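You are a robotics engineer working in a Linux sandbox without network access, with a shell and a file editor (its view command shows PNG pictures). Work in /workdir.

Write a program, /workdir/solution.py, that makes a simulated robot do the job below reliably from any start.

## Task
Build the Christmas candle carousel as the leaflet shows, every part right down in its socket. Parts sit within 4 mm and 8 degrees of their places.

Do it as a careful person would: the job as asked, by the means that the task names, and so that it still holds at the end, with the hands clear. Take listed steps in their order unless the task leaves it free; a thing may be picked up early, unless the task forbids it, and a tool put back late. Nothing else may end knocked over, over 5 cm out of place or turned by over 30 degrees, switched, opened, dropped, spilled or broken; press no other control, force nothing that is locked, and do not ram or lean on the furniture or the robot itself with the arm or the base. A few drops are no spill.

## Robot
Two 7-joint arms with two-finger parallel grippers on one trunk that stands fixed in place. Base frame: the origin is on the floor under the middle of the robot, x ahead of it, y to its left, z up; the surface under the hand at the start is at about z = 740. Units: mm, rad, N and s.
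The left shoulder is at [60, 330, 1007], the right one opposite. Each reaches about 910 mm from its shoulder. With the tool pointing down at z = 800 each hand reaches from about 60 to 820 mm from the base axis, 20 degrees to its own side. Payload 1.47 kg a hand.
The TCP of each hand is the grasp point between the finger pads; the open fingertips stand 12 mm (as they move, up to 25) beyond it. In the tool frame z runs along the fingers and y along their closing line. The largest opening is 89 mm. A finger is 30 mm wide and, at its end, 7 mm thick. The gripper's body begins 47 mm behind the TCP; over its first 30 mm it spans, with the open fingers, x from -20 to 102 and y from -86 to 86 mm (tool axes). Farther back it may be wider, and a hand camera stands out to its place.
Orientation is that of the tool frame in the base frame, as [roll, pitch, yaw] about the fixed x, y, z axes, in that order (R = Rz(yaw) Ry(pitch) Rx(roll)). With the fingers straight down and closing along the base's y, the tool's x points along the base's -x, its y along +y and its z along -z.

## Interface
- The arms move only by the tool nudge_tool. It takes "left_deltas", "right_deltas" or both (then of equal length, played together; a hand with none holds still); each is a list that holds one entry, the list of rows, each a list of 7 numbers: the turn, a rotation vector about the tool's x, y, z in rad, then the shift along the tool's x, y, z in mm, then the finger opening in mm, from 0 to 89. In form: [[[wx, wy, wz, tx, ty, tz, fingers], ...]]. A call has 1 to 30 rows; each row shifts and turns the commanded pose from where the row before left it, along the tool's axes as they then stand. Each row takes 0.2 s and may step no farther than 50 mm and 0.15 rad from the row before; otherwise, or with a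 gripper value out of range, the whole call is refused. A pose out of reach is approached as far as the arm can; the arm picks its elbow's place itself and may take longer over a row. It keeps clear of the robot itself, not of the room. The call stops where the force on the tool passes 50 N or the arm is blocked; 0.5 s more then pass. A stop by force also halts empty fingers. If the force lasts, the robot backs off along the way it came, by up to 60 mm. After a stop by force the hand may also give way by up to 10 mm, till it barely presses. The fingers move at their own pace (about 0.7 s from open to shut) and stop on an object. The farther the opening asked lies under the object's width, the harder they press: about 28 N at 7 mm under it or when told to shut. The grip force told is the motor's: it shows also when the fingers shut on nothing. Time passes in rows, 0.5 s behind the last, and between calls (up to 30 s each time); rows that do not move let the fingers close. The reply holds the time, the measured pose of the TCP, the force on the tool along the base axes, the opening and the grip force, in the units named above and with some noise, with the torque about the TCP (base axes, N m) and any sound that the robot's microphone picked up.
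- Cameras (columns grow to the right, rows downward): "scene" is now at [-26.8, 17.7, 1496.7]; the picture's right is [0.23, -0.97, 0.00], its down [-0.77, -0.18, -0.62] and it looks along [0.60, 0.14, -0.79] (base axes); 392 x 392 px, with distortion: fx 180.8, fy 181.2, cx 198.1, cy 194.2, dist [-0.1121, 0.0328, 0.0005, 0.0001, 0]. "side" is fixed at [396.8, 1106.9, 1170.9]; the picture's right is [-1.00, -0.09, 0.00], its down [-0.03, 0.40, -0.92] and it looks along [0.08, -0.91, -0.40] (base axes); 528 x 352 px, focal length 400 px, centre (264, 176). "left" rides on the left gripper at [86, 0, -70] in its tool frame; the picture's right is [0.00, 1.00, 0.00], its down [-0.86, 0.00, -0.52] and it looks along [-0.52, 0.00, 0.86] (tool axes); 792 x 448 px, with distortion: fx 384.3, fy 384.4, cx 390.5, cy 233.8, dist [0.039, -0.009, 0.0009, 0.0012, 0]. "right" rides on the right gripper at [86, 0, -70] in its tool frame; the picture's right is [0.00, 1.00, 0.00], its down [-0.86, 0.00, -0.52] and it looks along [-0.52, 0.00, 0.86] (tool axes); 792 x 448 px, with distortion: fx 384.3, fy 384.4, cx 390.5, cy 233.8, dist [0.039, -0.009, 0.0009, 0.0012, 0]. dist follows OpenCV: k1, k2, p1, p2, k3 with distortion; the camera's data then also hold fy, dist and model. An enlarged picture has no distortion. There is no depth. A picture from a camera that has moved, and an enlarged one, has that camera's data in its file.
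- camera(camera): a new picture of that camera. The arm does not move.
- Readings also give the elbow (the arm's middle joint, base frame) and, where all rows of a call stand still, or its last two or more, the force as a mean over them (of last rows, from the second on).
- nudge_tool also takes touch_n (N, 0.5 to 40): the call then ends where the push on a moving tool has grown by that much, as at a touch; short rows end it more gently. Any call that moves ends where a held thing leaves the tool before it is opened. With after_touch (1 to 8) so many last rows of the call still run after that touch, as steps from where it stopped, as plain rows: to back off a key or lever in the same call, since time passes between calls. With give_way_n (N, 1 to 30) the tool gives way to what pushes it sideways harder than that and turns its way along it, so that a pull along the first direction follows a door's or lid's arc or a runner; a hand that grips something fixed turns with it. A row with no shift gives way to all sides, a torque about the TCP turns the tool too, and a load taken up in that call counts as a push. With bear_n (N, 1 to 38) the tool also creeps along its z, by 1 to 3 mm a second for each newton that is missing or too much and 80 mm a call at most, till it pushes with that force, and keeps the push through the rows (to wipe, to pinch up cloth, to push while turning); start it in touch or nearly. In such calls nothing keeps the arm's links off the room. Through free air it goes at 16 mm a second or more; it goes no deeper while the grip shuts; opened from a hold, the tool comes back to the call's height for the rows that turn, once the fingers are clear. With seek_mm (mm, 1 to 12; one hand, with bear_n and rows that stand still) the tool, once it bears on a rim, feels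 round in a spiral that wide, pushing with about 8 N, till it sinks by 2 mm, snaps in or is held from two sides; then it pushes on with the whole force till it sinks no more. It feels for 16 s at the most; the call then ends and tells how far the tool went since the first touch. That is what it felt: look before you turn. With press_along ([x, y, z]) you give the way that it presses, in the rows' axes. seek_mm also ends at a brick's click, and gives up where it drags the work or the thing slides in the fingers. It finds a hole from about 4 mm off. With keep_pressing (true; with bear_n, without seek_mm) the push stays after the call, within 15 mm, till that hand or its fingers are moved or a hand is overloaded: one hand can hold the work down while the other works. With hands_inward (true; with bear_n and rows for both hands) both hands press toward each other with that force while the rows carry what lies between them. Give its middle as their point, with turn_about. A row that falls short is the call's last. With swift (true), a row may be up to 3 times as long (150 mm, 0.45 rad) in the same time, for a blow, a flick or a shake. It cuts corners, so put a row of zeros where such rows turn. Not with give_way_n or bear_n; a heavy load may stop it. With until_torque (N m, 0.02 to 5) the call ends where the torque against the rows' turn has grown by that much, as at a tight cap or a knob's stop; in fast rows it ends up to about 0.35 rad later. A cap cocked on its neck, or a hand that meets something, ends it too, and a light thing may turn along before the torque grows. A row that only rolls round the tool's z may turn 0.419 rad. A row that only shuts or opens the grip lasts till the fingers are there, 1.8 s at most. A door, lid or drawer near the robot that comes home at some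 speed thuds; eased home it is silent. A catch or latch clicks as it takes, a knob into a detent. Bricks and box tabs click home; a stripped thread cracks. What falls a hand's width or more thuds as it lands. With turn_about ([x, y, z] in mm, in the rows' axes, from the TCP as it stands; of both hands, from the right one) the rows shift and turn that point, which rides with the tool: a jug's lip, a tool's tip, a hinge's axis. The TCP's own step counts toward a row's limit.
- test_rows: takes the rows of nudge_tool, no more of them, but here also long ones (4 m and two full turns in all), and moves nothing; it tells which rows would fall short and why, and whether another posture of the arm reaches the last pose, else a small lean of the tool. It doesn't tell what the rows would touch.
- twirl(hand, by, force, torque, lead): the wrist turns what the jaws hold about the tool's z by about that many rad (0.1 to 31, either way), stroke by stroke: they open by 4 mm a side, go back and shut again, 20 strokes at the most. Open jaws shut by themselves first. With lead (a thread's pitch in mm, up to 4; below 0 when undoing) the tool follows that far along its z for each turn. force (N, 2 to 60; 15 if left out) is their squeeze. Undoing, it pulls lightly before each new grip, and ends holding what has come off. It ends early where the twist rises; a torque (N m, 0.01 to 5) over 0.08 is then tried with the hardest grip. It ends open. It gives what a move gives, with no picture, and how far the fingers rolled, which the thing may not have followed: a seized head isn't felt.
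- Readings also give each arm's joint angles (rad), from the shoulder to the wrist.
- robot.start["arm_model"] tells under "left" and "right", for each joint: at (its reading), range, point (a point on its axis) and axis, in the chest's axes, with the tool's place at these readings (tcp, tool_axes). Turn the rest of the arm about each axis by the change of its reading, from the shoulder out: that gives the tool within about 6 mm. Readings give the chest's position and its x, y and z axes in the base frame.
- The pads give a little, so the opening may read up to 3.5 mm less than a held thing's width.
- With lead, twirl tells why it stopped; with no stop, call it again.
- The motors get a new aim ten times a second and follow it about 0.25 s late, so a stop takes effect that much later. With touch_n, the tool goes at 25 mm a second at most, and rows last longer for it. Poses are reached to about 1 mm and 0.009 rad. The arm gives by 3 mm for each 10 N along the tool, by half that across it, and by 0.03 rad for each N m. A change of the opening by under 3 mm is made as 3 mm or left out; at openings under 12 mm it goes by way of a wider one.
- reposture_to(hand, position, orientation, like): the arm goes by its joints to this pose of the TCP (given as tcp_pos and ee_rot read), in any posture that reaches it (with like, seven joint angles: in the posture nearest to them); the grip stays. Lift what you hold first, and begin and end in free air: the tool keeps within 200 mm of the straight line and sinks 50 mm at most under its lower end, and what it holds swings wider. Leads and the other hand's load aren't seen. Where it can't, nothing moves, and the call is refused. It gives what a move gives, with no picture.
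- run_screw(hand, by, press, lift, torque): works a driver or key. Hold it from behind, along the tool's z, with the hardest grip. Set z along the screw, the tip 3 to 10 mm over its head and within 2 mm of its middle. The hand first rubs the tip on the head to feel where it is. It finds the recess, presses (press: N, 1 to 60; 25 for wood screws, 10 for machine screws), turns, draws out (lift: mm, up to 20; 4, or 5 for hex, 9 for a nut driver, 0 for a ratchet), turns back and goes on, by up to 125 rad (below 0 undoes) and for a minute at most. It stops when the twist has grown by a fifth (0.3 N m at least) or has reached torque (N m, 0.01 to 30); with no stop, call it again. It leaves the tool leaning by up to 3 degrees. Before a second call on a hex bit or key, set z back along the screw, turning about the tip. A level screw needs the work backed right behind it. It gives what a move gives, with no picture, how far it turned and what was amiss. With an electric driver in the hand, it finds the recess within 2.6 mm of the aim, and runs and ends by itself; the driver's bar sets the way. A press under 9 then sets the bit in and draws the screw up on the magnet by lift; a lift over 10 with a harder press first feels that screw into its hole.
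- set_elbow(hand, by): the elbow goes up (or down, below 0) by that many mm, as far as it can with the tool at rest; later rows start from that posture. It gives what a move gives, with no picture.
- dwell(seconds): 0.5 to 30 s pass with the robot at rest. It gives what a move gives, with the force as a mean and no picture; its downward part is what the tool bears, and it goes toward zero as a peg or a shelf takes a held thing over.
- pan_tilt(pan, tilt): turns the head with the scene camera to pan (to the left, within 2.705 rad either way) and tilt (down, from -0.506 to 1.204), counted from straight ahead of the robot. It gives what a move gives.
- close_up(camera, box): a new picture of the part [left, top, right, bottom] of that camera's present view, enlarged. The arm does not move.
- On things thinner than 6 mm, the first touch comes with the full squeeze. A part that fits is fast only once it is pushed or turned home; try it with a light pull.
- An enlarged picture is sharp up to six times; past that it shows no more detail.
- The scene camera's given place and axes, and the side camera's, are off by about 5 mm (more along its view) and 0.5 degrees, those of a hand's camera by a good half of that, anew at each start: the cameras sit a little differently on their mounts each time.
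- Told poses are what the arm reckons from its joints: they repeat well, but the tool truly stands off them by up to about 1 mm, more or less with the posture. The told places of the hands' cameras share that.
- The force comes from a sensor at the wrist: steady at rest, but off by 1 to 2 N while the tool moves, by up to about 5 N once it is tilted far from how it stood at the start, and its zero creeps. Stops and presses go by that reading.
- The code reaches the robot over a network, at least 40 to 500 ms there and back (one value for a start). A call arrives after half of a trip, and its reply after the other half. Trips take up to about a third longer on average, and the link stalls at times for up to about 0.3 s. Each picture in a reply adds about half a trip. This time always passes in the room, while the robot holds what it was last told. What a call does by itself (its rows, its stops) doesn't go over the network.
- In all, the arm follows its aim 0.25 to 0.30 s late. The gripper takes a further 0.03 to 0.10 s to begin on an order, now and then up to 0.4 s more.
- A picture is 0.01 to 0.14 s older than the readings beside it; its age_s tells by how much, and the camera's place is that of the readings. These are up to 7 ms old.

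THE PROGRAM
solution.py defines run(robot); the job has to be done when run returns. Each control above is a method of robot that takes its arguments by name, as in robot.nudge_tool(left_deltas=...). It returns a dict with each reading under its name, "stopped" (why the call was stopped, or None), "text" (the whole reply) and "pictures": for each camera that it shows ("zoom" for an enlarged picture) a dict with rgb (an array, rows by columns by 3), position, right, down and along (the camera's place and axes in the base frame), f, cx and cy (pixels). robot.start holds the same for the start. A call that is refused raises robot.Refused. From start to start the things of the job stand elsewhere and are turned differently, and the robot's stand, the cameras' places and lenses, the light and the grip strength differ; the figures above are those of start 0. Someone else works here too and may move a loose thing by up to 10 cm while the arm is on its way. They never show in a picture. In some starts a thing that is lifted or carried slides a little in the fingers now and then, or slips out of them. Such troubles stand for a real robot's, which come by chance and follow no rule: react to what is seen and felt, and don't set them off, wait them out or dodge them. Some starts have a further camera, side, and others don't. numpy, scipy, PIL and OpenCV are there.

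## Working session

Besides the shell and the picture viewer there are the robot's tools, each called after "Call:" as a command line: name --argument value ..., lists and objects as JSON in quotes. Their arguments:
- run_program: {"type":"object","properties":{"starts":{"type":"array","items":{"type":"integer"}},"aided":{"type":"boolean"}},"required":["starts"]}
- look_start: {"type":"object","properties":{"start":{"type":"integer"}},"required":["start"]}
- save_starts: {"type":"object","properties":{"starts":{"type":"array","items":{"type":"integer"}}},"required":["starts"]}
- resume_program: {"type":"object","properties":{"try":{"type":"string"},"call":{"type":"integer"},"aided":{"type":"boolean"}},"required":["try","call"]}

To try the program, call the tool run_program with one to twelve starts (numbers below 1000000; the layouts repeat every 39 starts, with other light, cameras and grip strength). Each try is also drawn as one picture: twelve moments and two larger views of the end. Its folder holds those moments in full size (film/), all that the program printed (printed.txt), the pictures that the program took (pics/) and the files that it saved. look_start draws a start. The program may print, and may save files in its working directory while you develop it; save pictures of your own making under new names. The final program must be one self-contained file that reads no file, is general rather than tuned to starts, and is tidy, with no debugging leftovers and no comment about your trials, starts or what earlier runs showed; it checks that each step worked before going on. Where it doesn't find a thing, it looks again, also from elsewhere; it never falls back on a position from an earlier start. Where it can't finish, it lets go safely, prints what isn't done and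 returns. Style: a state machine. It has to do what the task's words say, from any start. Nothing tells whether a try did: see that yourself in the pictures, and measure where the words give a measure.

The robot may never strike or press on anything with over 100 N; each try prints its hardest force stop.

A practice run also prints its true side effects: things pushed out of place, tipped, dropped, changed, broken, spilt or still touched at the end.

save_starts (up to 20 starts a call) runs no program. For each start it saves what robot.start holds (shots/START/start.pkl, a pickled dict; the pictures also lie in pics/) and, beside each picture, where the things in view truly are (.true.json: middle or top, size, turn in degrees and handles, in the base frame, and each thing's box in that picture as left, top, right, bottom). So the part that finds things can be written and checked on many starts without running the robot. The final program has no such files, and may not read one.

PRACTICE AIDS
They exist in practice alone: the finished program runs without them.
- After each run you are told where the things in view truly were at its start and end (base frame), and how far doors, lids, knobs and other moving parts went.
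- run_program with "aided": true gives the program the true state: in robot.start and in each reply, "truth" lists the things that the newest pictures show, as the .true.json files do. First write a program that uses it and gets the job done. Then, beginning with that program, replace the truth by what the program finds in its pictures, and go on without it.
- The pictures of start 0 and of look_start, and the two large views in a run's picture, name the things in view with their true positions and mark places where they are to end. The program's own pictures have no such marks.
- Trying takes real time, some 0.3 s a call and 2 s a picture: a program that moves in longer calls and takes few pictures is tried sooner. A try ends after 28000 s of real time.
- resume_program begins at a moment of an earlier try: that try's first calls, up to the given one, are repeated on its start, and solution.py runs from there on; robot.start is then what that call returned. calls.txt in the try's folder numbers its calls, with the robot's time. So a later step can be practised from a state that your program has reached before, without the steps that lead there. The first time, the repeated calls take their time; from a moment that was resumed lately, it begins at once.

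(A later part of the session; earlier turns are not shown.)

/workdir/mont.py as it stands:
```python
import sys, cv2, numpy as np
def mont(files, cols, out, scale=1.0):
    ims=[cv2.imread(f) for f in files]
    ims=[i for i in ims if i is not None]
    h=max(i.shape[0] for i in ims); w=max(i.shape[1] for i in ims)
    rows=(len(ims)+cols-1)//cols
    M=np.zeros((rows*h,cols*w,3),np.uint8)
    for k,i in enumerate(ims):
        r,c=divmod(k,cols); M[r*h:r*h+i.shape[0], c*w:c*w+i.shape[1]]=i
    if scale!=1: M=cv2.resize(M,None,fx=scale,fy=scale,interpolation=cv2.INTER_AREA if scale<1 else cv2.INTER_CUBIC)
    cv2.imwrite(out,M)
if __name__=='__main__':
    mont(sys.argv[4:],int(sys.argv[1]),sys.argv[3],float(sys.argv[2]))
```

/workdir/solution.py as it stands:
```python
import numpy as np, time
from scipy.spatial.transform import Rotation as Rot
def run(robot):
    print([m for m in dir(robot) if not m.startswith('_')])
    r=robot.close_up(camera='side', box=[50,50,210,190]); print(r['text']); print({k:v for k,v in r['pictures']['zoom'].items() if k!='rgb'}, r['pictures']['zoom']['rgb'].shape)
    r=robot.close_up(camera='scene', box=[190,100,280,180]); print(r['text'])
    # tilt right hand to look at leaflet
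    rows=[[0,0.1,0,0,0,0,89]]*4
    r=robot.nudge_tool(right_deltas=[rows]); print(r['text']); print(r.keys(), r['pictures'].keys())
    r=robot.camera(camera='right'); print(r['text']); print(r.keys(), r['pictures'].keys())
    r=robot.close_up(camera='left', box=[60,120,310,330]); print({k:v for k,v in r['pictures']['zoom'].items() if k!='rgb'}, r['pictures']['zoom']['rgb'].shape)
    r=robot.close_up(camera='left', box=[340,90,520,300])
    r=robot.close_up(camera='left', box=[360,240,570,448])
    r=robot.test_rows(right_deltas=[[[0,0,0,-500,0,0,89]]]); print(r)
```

View /workdir/tmp/m.png

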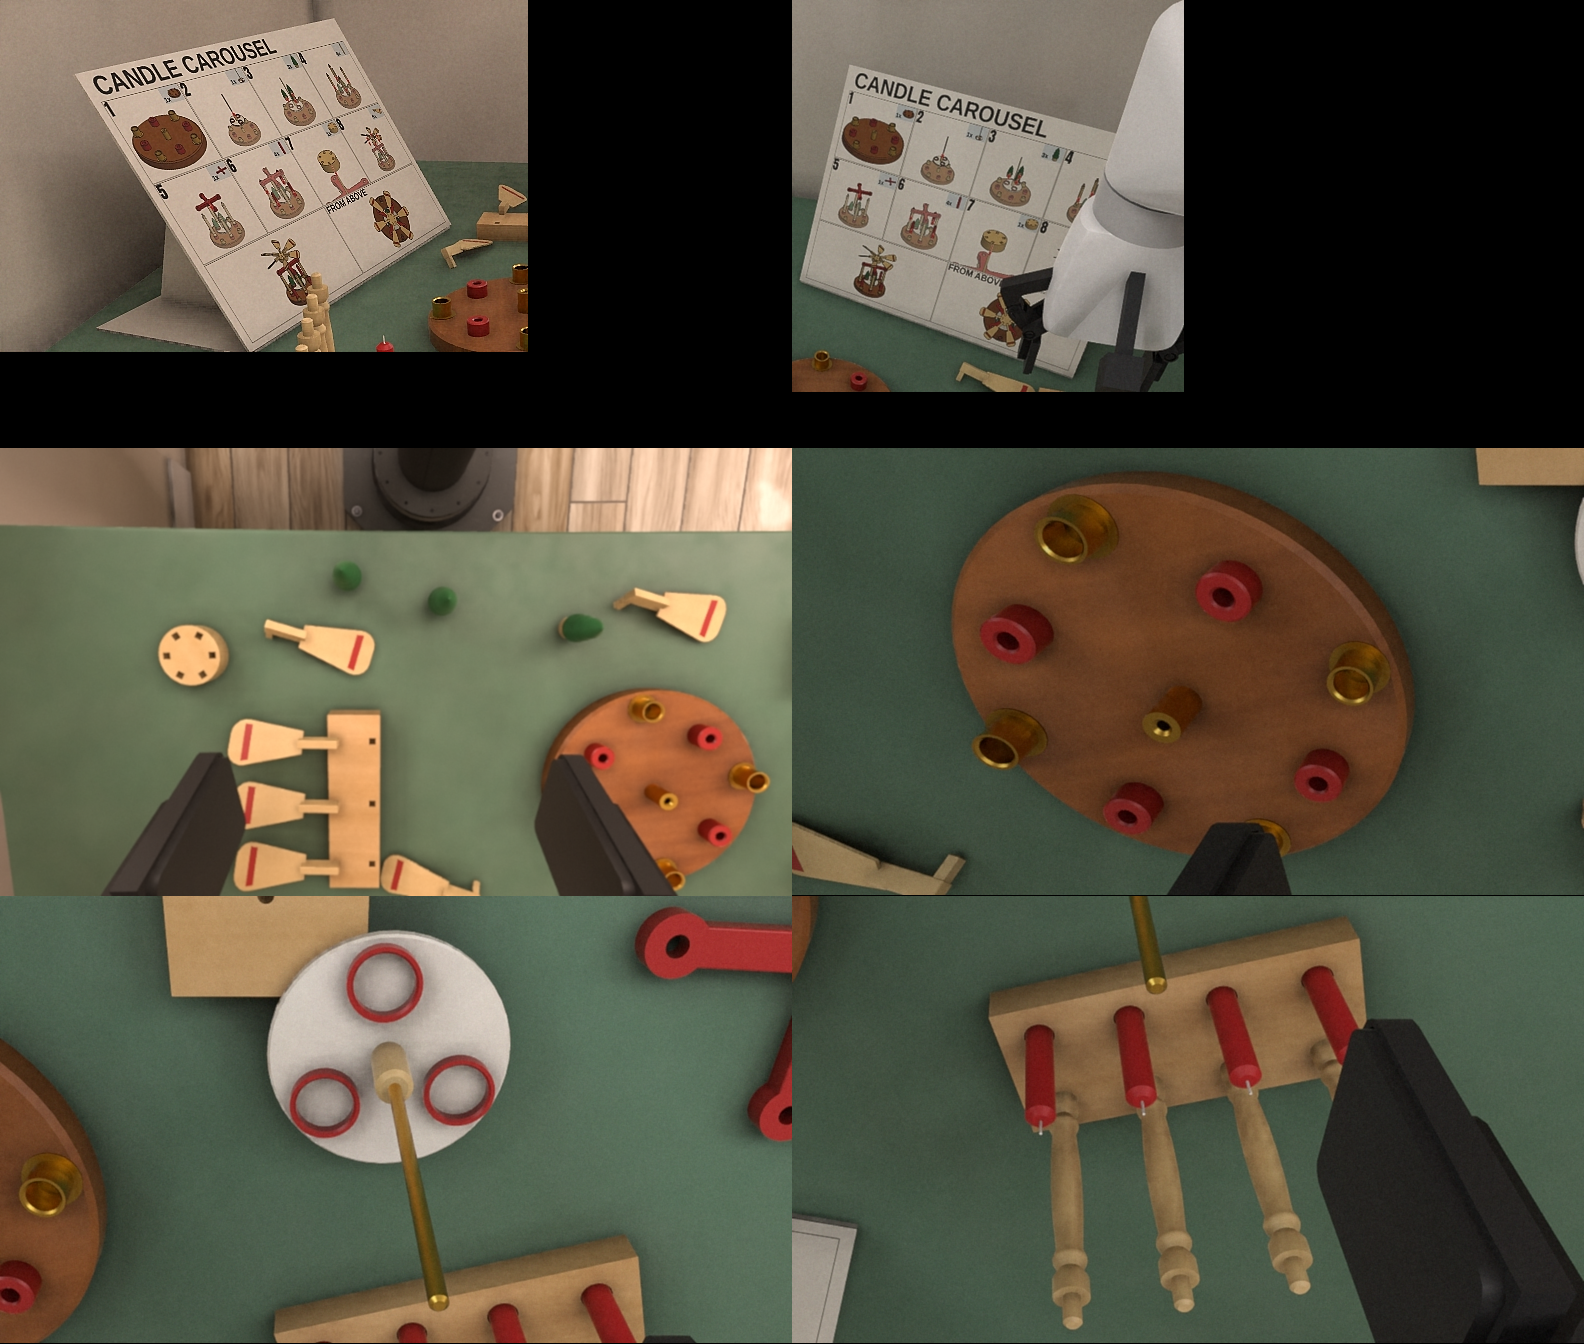

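```bash
cd /workdir; cat > explib.py <<'EOF'
import numpy as np, time, pickle
from scipy.spatial.transform import Rotation as Rot
def Rz(a): return Rot.from_euler('z',a).as_matrix()
def Ry(a): return Rot.from_euler('y',a).as_matrix()
def Rx(a): return Rot.from_euler('x',a).as_matrix()
DOWN=np.diag([-1.,1,-1])
class Bot:
    def __init__(s,robot): s.r=robot; s.st=robot.start; s.g={'left':89,'right':89}
    def pose(s,h): return np.array(s.st[h+'_tcp_pos']), Rot.from_euler('xyz',s.st[h+'_ee_rot']).as_matrix()
    def go(s,h,p=None,R=None,g=None,step=45,still=0,**kw):
        p0,R0=s.pose(h)
        p=p0 if p is None else np.array(p,float); R=R0 if R is None else R
        if g is not None: s.g[h]=g
        w=Rot.from_matrix(R0.T@R).as_rotvec()
        n=max(1,int(np.ceil(max(np.linalg.norm(p-p0)/step,np.linalg.norm(w)/0.14))))
        rows=[];Rc=R0
        for i in range(n):
            rows.append([*(w/n),*(Rc.T@(p-p0)/n),s.g[h]]); Rc=Rc@Rot.from_rotvec(w/n).as_matrix()
        rows+=[[0,0,0,0,0,0,s.g[h]]]*still
        rows=[[float(x) for x in r] for r in rows]
        for i in range(0,len(rows),30):
            s.st=s.r.nudge_tool(**{h+'_deltas':[rows[i:i+30]]},**kw)
            if s.st['stopped']: print('STOP',s.st['stopped']); break
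        p1,R1=s.pose(h)
        print(h,'->',p.round(1),'at',p1,'rot err',np.linalg.norm(Rot.from_matrix(R1.T@R).as_rotvec()).round(3),'F',s.st[h+'_force'],'gap',s.st[h+'_finger_gap'],s.st[h+'_grasp_force'],s.st[h+'_joint angles'])
        return s.st
    def aim(s,h,target,dist,pitch,yaw=0):
        """camera looks at target; pitch = angle of view below horizontal (deg)"""
        R=Rz(np.radians(yaw))@Ry(np.radians(pitch-58.8))@DOWN
        along=R@np.array([-0.518,0,0.855])
        cam=np.array(target)-along*dist
        return s.go(h,cam-R@np.array([86,0,-70]),R)
EOF
cat explib.py > solution.py; cat >> solution.py <<'EOF'
def run(robot):
    b=Bot(robot)
    b.go('right',[480,0,1050])
    b.aim('right',[830,20,900],400,30,0)
    robot.camera(camera='right')
    for bx in ([200,100,400,230],[390,100,590,230],[200,200,400,330],[390,200,590,330],[200,300,400,430],[390,300,590,430]):
        robot.close_up(camera='right',box=bx)
EOF
```

```text
(no output)
```

Call:
run_program --starts '[0]'

```text
start 0: the program ran to its end; ended at 7 s after 9 calls; force stops 0; side effects: none; picture: runs/004_start0/film.png
truly, at the start (base frame, mm): carousel base middle [559.0, 158.0, 761.0], turned -78.0 degrees; carousel post middle [654.0, 509.0, 814.0], turned -74.0 degrees; small red candle middle [608.0, 496.0, 783.0], turned -74.0 degrees; carousel post middle [666.0, 464.0, 814.0], turned -74.0 degrees; small red candle middle [620.0, 452.0, 783.0], turned -74.0 degrees; carousel post middle [678.0, 420.0, 814.0], turned -74.0 degrees; small red candle middle [632.0, 407.0, 783.0], turned -74.0 degrees; carousel post middle [691.0, 376.0, 814.0], turned -74.0 degrees; small red candle middle [645.0, 363.0, 783.0], turned -74.0 degrees; carousel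 turntable middle [481.0, 387.0, 832.0], turned 96.0 degrees; little fir tree middle [354.0, -141.0, 769.0], turned -85.0 degrees; little fir tree middle [401.0, 76.0, 769.0], turned -96.0 degrees; little fir tree middle [377.0, -52.0, 769.0], turned 57.0 degrees; carousel cross middle [445.0, 568.0, 746.0], turned -48.0 degrees; carousel hub middle [429.0, -289.0, 750.0], turned 32.0 degrees; carousel vane middle [417.0, -169.0, 746.0], turned 73.0 degrees
truly, at the end (base frame, mm): carousel base middle [559.0, 158.0, 761.0], turned -78.0 degrees; carousel post middle [654.0, 509.0, 814.0], turned -74.0 degrees; small red candle middle [608.0, 496.0, 783.0], turned -74.0 degrees; carousel post middle [666.0, 464.0, 814.0], turned -74.0 degrees; small red candle middle [620.0, 452.0, 783.0], turned -74.0 degrees; carousel post middle [678.0, 420.0, 814.0], turned -74.0 degrees; small red candle middle [632.0, 407.0, 783.0], turned -74.0 degrees; carousel post middle [691.0, 376.0, 814.0], turned -74.0 degrees; small red candle middle [645.0, 363.0, 783.0], turned -74.0 degrees; carousel turntable middle [481.0, 387.0, 832.0], turned 96.0 degrees; little fir tree middle [354.0, -141.0, 769.0], turned -85.0 degrees; little fir tree middle [401.0, 76.0, 769.0], turned -96.0 degrees; little fir tree middle [377.0, -52.0, 769.0], turned 57.0 degrees; carousel cross middle [445.0, 568.0, 746.0], turned -48.0 degrees; carousel hub middle [429.0, -289.0, 750.0], turned 32.0 degrees; carousel vane middle [417.0, -169.0, 746.0], turned 73.0 degrees
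right -> [ 480.    0. 1050.] at [ 479.6   -0.  1049.9] rot err 0.004 F [0.0, 0.1, 0.1] gap 88.8 0.1 [0.599, 0.192, 0.077, 1.567, -0.016, 1.384, -2.464]
right -> [ 592.8   20.  1080. ] at [ 592.8   20.2 1080.5] rot err 0.004 F [0.0, 0.1, 0.3] gap 88.8 0.1 [0.641, 0.243, 0.038, 1.569, -0.387, 0.963, -2.299]
```

```bash
cd /workdir; cat > rot.py <<'EOF'
import sys,cv2,glob,os
from mont import mont
d=sys.argv[1]; sel=[int(a) for a in sys.argv[4:]]
fs=[f for f in sorted(glob.glob(d+'/pics/*.png')) if not os.path.basename(f).startswith('000')]
if sel: fs=[f for f in fs if int(os.path.basename(f).split('_')[0]) in sel]
o=[]
for k,f in enumerate(fs):
    im=cv2.rotate(cv2.imread(f),cv2.ROTATE_180); cv2.putText(im,os.path.basename(f),(5,18),0,0.55,(0,255,255),2); cv2.imwrite(f'tmp/r{k}.png',im); o.append(f'tmp/r{k}.png')
mont(o,int(sys.argv[2]),'tmp/m.png',float(sys.argv[3]))
EOF
python3 rot.py runs/004_start0 2 1
```

```text
(no output)
```

View /workdir/tmp/m.png

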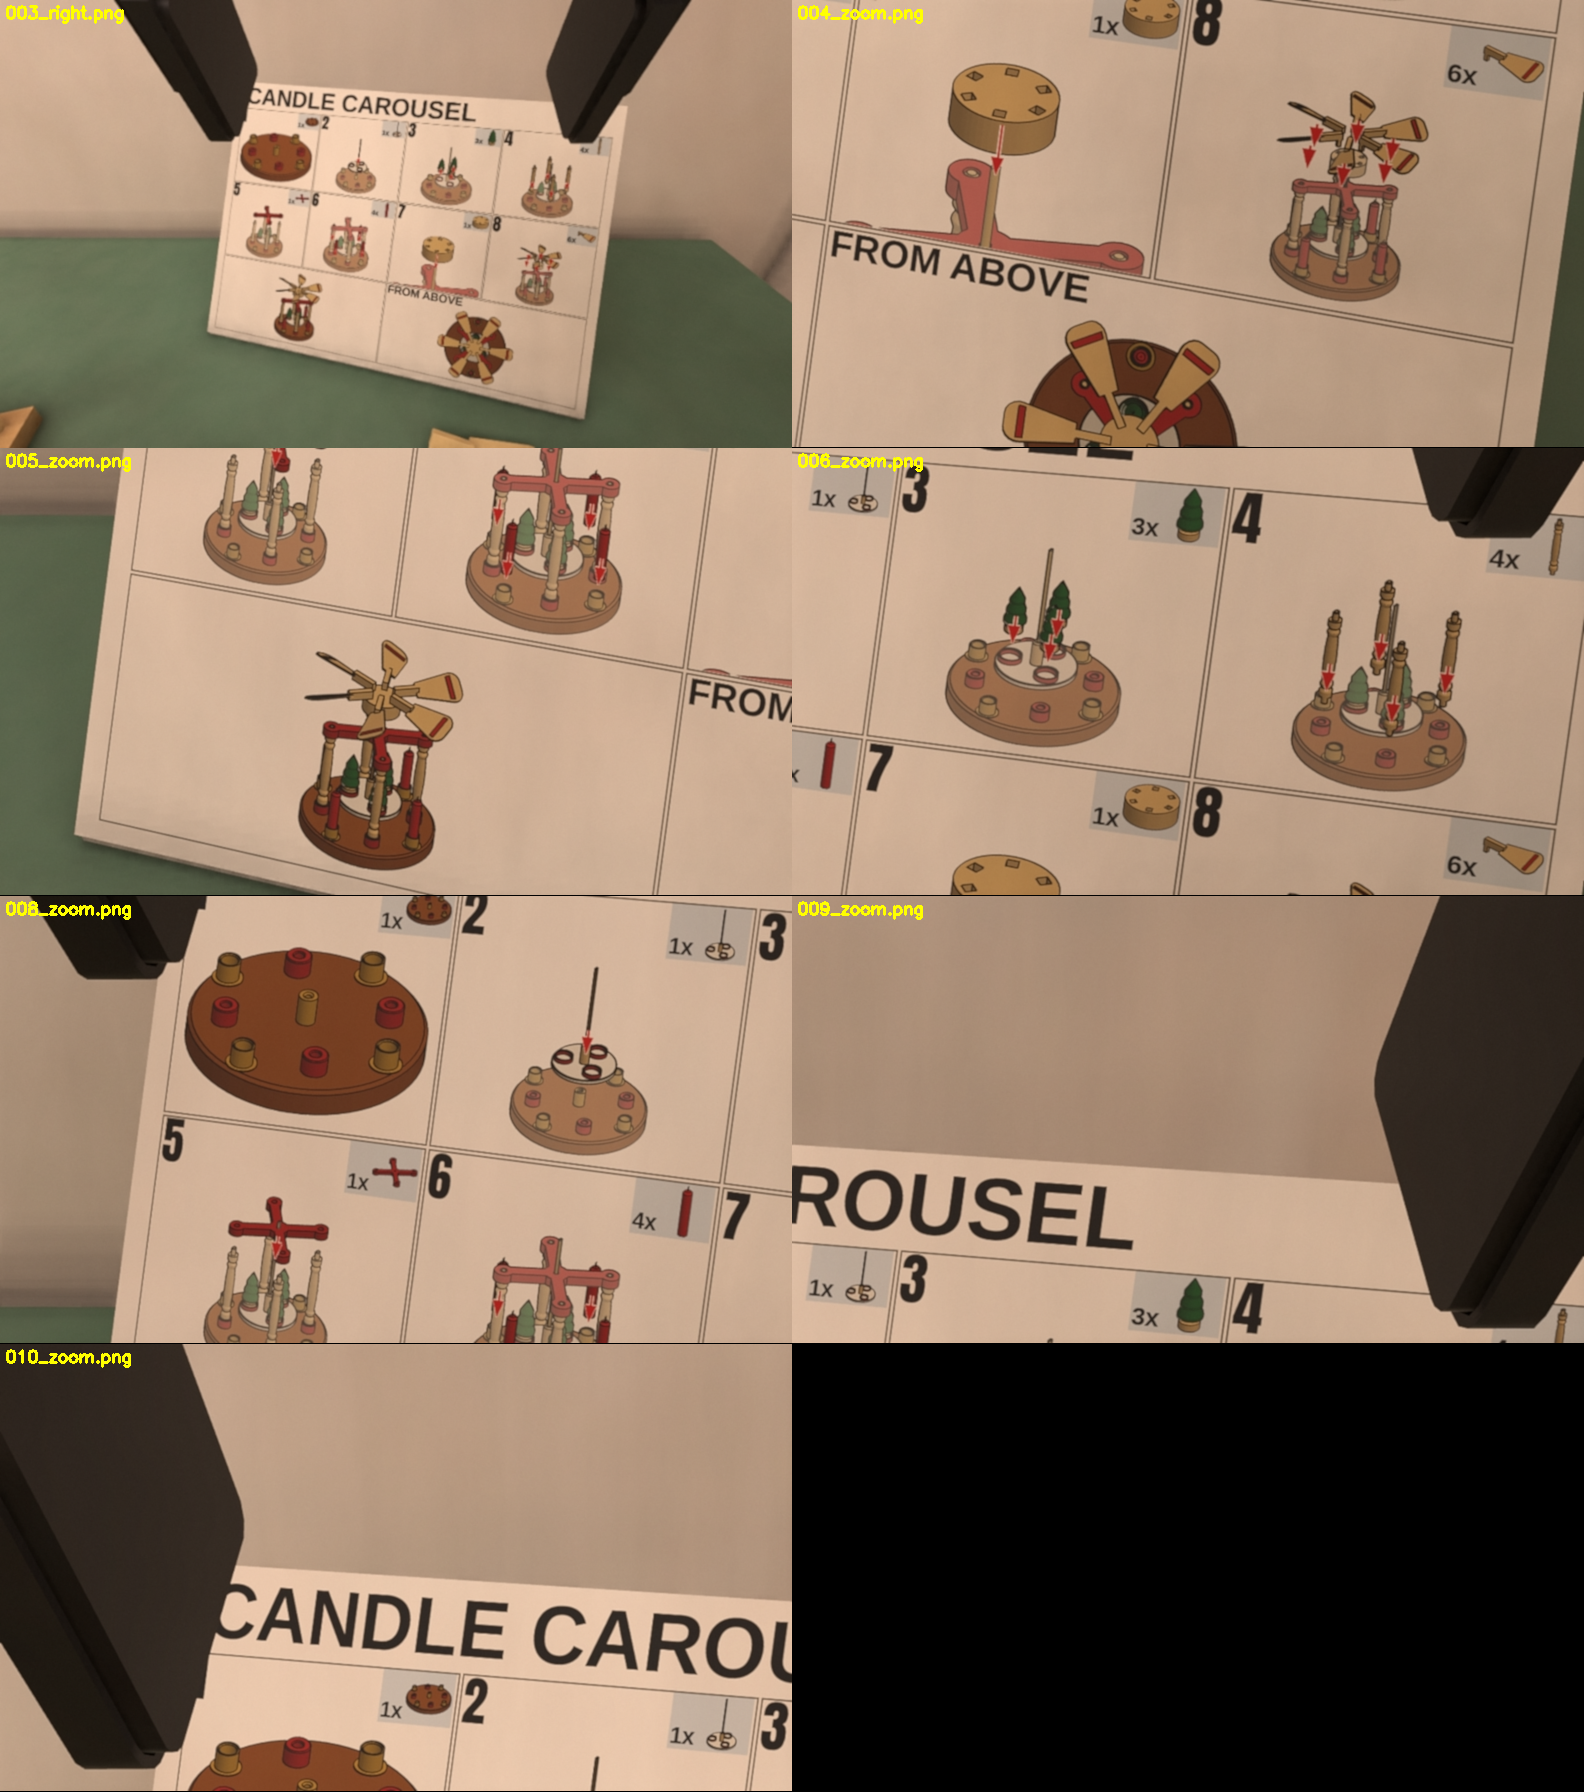

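```bash
cd /workdir; cat explib.py > solution.py; cat >> solution.py <<'EOF'
def zoom(b,h,target,half):
    p,R=b.pose(h); c=robot_start['pictures'][h]
    p0=np.array(robot_start[h+'_tcp_pos']); R0=Rot.from_euler('xyz',robot_start[h+'_ee_rot']).as_matrix()
    C=R@R0.T@np.array([c['right'],c['down'],c['along']]).T; pos=p+R@R0.T@(c['position']-p0)
    q=C.T@(np.array(target)-pos); u=c['cx']+c['f']*q[0]/q[2]; v=c['cy']+c['f']*q[1]/q[2]; r=half*c['f']/q[2]
    b.r.close_up(camera=h,box=[max(0,int(u-r*1.75)),max(0,int(v-r)),min(792,int(u+r*1.75)),min(448,int(v+r))])
def run(robot):
    global robot_start
    robot_start=robot.start
    b=Bot(robot)
    def view(h,t,d,pitch,yaw,half):
        b.aim(h,t,d,pitch,yaw); zoom(b,h,t,half)
    view('right',[429,-289,760],200,90,0,40)  # hub top
    view('right',[429,-289,750],220,25,0,30)
    view('right',[417,-169,750],200,90,0,45)  # loose vane
    view('right',[417,-169,750],220,25,-17,45)
    view('right',[377,-52,770],230,25,0,40) # tree
    view('right',[540,-170,770],220,90,0,60) # rack
    view('right',[530,-180,770],250,25,0,45) 
    b.go('right',[450,-100,1000],DOWN)
    view('right',[559,158,760],300,90,0,110) # base
    view('right',[559,158,770],300,30,0,70)
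    b.go('right',[450,-200,1050],DOWN)
    b.go('left',[400,356,1100],DOWN)
    view('left',[445,568,750],260,90,0,90) # cross
    view('left',[445,568,750],260,30,0,55)
    b.go('left',[400,450,1100],DOWN)
    view('left',[481,387,780],330,90,0,60)
    b.go('left',[250,387,1100],DOWN)
    view('left',[481,387,830],330,15,0,110)
    zoom(b,'left',[481,387,770],50)
    zoom(b,'left',[670,440,810],80)
EOF
```

```text
(no output)
```

Call:
run_program --starts '[0]'

```text
start 0: the program ran to its end; ended at 53 s after 33 calls; force stops 0; side effects: none; picture: runs/005_start0/film.png
truly, at the start (base frame, mm): carousel base middle [559.0, 158.0, 761.0], turned -78.0 degrees; carousel post middle [654.0, 509.0, 814.0], turned -74.0 degrees; small red candle middle [608.0, 496.0, 783.0], turned -74.0 degrees; carousel post middle [666.0, 464.0, 814.0], turned -74.0 degrees; small red candle middle [620.0, 452.0, 783.0], turned -74.0 degrees; carousel post middle [678.0, 420.0, 814.0], turned -74.0 degrees; small red candle middle [632.0, 407.0, 783.0], turned -74.0 degrees; carousel post middle [691.0, 376.0, 814.0], turned -74.0 degrees; small red candle middle [645.0, 363.0, 783.0], turned -74.0 degrees; carousel turntable middle [481.0, 387.0, 832.0], turned 96.0 degrees; little fir tree middle [354.0, -141.0, 769.0], turned -85.0 degrees; little fir tree middle [401.0, 76.0, 769.0], turned -96.0 degrees; little fir tree middle [377.0, -52.0, 769.0], turned 57.0 degrees; carousel cross middle [445.0, 568.0, 746.0], turned -48.0 degrees; carousel hub middle [429.0, -289.0, 750.0], turned 32.0 degrees; carousel vane middle [417.0, -169.0, 746.0], turned 73.0 degrees
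truly, at the end (base frame, mm): carousel base middle [559.0, 158.0, 761.0], turned -78.0 degrees; carousel post middle [654.0, 509.0, 814.0], turned -74.0 degrees; small red candle middle [608.0, 496.0, 783.0], turned -74.0 degrees; carousel post middle [666.0, 464.0, 814.0], turned -74.0 degrees; small red candle middle [620.0, 452.0, 783.0], turned -74.0 degrees; carousel post middle [678.0, 420.0, 814.0], turned -74.0 degrees; small red candle middle [632.0, 407.0, 783.0], turned -74.0 degrees; carousel post middle [691.0, 376.0, 814.0], turned -74.0 degrees; small red candle middle [645.0, 363.0, 783.0], turned -74.0 degrees; carousel turntable middle [481.0, 387.0, 832.0], turned 96.0 degrees; little fir tree middle [354.0, -141.0, 769.0], turned -85.0 degrees; little fir tree middle [401.0, 76.0, 769.0], turned -96.0 degrees; little fir tree middle [377.0, -52.0, 769.0], turned 57.0 degrees; carousel cross middle [445.0, 568.0, 746.0], turned -48.0 degrees; carousel hub middle [429.0, -289.0, 750.0], turned 32.0 degrees; carousel vane middle [417.0, -169.0, 746.0], turned 73.0 degrees
 gap 88.8 0.1 [0.089, -0.571, 0.0, 3.164, -0.342, 0.119, -2.719]
right -> [ 454.3 -169.   845.5] at [ 454.9 -168.8  845.1] rot err 0.004 F [-0.3, -0.2, 0.0] gap 88.8 0.1 [0.389, 0.428, -0.099, 1.834, 0.194, 1.417, -2.937]
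right -> [ 332.  -143.   832.6] at [ 332.3 -143.4  833.2] rot err 0.004 F [0.3, -0.3, 0.0] gap 88.8 0.0 [0.346, -0.349, 0.468, 2.89, -0.948, 0.461, -1.192]
right -> [279.  -52.  856.8] at [278.3 -51.5 857.2] rot err 0.008 F [0.3, -0.1, 0.3] gap 88.8 0.0 [0.585, -0.363, 0.524, 2.822, -0.787, 0.482, -1.361]
right -> [ 577.3 -170.   885.5] at [ 576.8 -169.9  885.7] rot err 0.004 F [-0.4, 1.0, 0.1] gap 88.8 0.1 [0.335, 0.819, -0.164, 1.079, 0.222, 1.787, -2.965]
right -> [ 413.9 -180.   865.3] at [ 414.  -180.2  866.1] rot err 0.004 F [-0.4, -0.2, -0.7] gap 88.8 0.0 [0.161, -0.307, 0.171, 2.827, -1.194, 0.147, -1.655]
right -> [ 450. -100. 1000.] at [ 451.  -101.5  998.9] rot err 0.004 F [0.2, 0.0, 0.1] gap 88.8 0.1 [0.789, -0.079, -0.253, 2.035, -0.017, 1.182, -2.597]
right -> [596.2 158.  955.5] at [541.   57.9 972.7] rot err 0.206 F [0.0, -0.1, 0.0] gap 88.8 0.0 [0.621, 1.04, -0.122, 0.419, 0.302, 1.967, -2.519]
right -> [408.3 158.  900. ] at [410.4 158.2 899. ] rot err 0.006 F [0.0, 0.0, 0.2] gap 88.8 0.1 [1.564, 0.415, -0.557, 1.888, -0.358, 0.681, -1.81]
right -> [ 450. -200. 1050.] at [ 449.1 -198.6 1051.8] rot err 0.003 F [0.1, 0.1, -0.1] gap 88.8 0.0 [1.312, -0.374, -0.833, 2.035, -0.281, 1.374, -2.569]
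left -> [ 400.  356. 1100.] at [ 399.7  356.5 1099.4] rot err 0.003 F [0.0, 0.2, -0.4] gap 88.8 0.2 [-0.949, -0.607, 0.609, 2.087, 0.333, 1.569, 2.714]
left -> [482.3 568.  905.5] at [481.4 567.5 904.1] rot err 0.005 F [0.1, 0.6, -0.1] gap 88.8 0.1 [-0.915, 0.628, 0.691, 1.487, -0.501, 1.719, 2.998]
left -> [329. 568. 860.] at [329.8 568.3 861.5] rot err 0.005 F [0.1, -0.1, 0.1] gap 88.8 0.1 [-1.183, -0.36, 0.363, 2.8, 1.051, 0.571, 1.436]
left -> [ 400.  450. 1100.] at [ 400.4  450.8 1100.1] rot err 0.009 F [0.0, 0.0, -0.3] gap 88.8 0.1 [-1.333, -0.569, 0.712, 2.025, 0.36, 1.571, 2.445]
left -> [ 518.2  387.  1005.5] at [ 517.6  386.7 1007.4] rot err 0.007 F [0.2, 0.7, 1.0] gap 88.8 0.0 [-0.143, 0.438, 0.065, 1.333, -0.072, 1.911, 3.054]
left -> [ 250.  387. 1100.] at [ 250.   386.4 1097.8] rot err 0.004 F [0.7, 0.4, -0.4] gap 88.8 0.1 [-0.384, -0.946, 0.049, 2.377, 0.038, 1.71, 2.787]
left -> [272.9 387.  924.3] at [267.8 387.1 963.2] rot err 0.177 F [0.3, -0.1, 0.0] gap 88.8 0.0 [-0.778, -1.808, 0.131, 3.159, 0.538, 1.363, 2.367]
```

```bash
cd /workdir; ls runs/005_start0/pics | grep png | tr '\n' ' '; python3 rot.py runs/005_start0 2 1 3 5 7 9 11 13 15 17 2 4 6 8 10 12 14; head -3 runs/005_start0/printed.txt
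```

```text
000_left.png 000_right.png 000_scene.png 000_side.png 002_zoom.png 005_zoom.png 007_zoom.png 010_zoom.png 012_zoom.png 015_zoom.png 017_zoom.png 021_zoom.png 024_zoom.png 029_zoom.png 032_zoom.png 035_zoom.png 039_zoom.png 041_zoom.png 042_zoom.png right -> [ 466.3 -289.   855.5] at [ 465.6 -289.7  855.3] rot err 0.002 F [-0.1, -0.1, -0.2] gap 88.8 0.1 [0.007, 0.374, 0.079, 1.88, 0.017, 1.435, -3.061]
right -> [ 340.1 -289.   832.6] at [ 357.3 -287.8  835.8] rot err 0.152 F [0.2, -0.1, 0.2] gap 88.8 0.1 [0.089, -0.571, 0.0, 3.164, -0.342, 0.119, -2.719]
right -> [ 454.3 -169.   845.5] at [ 454.9 -168.8  845.1] rot err 0.004 F [-0.3, -0.2, 0.0] gap 88.8 0.1 [0.389, 0.428, -0.099, 1.834, 0.194, 1.417, -2.937]
```

View /workdir/tmp/m.png

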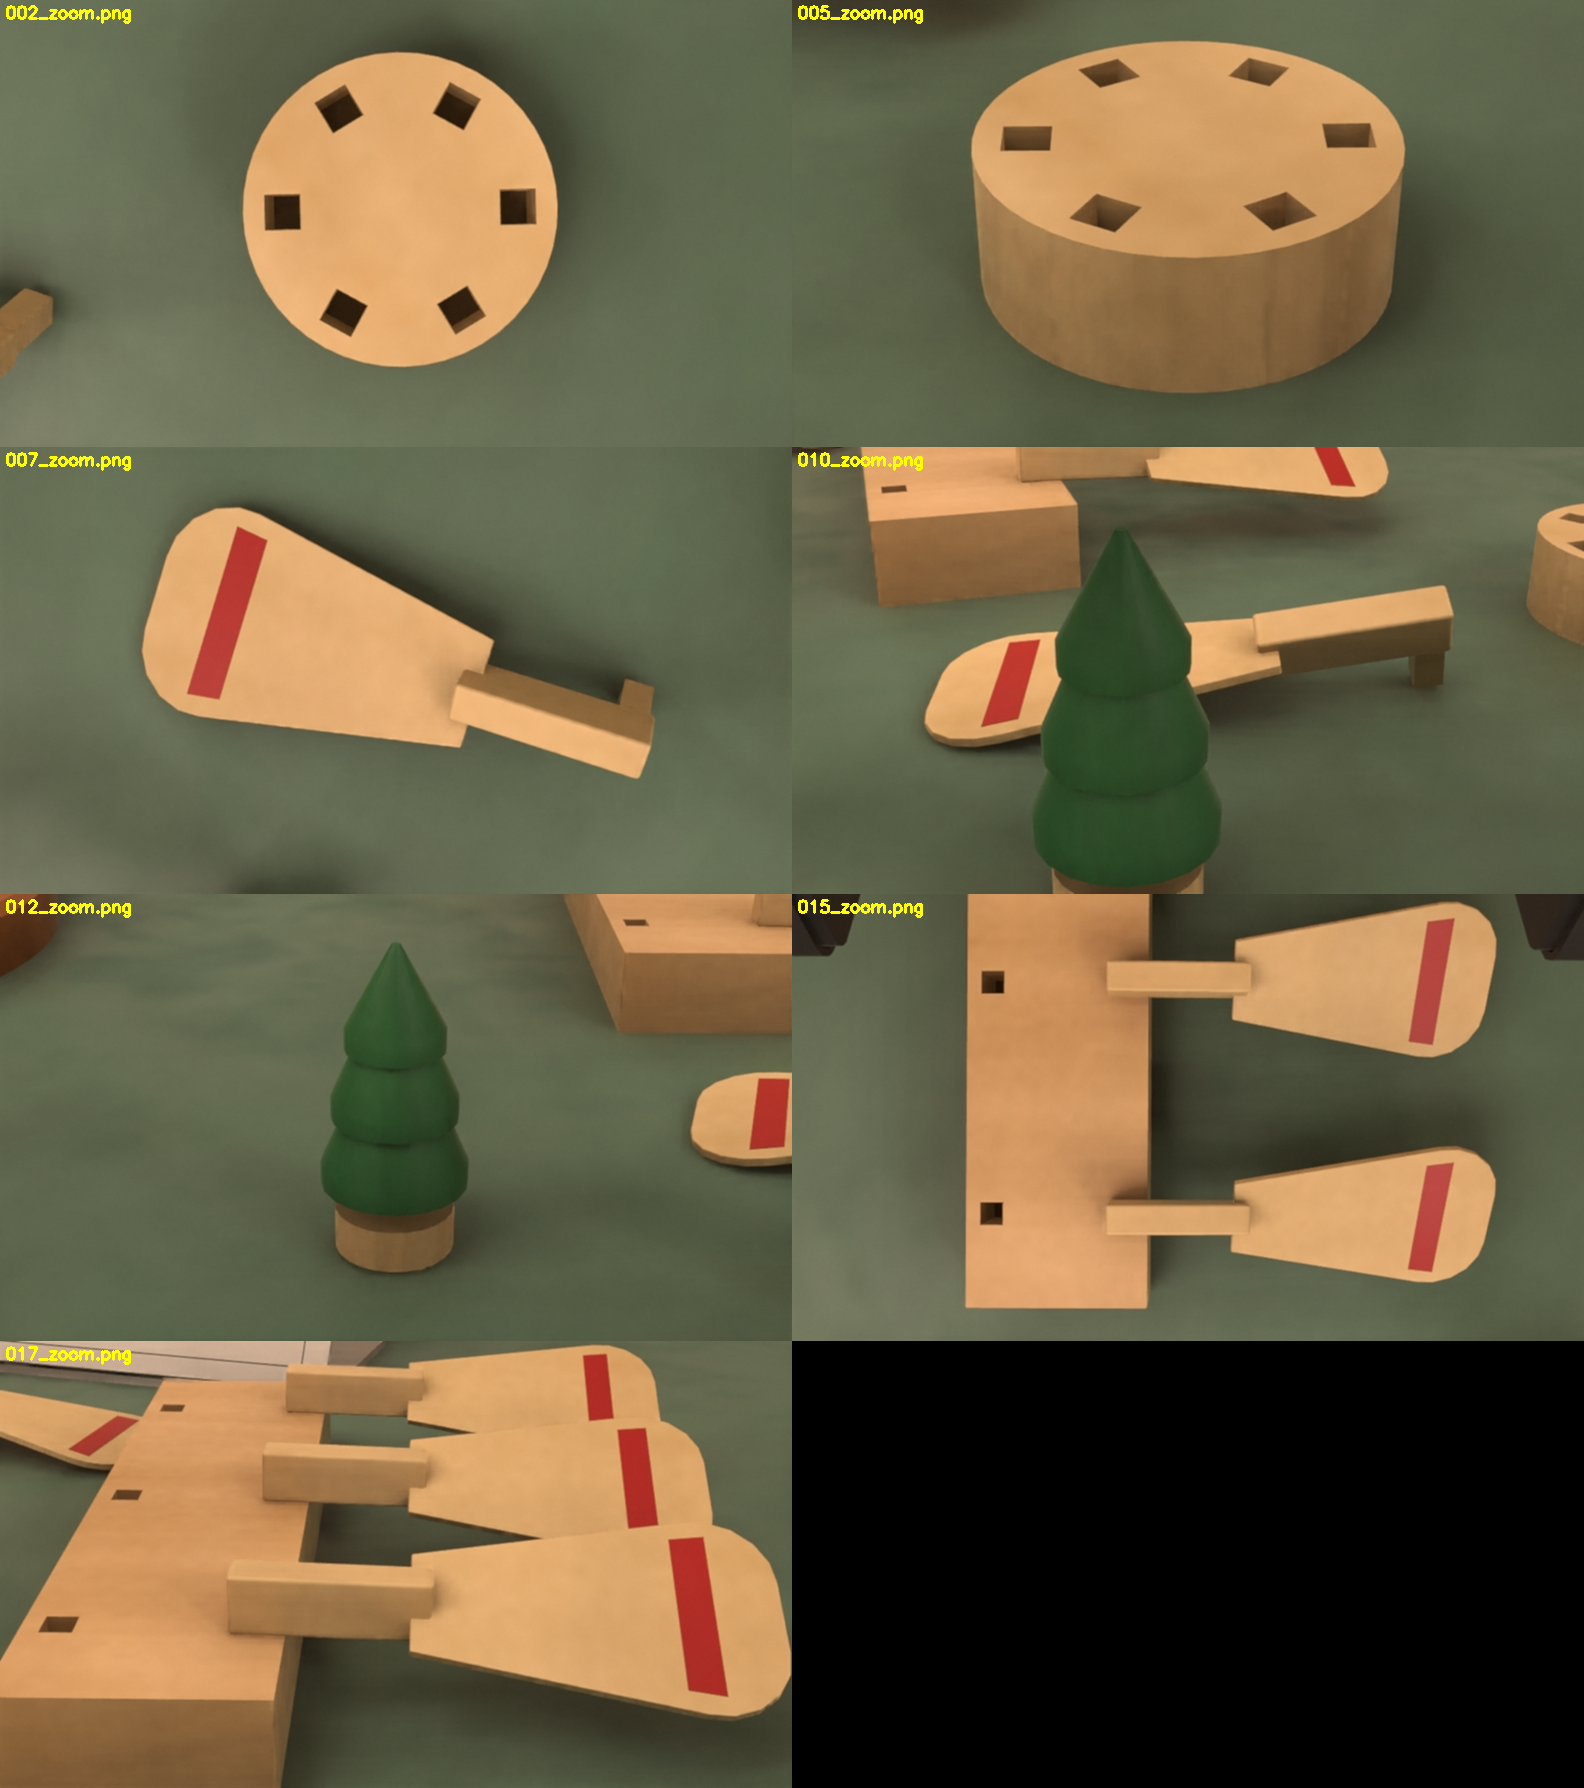

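```bash
cd /workdir; python3 rot.py runs/005_start0 2 1 21 24 29 32 35 39 41 42
```

```text
(no output)
```

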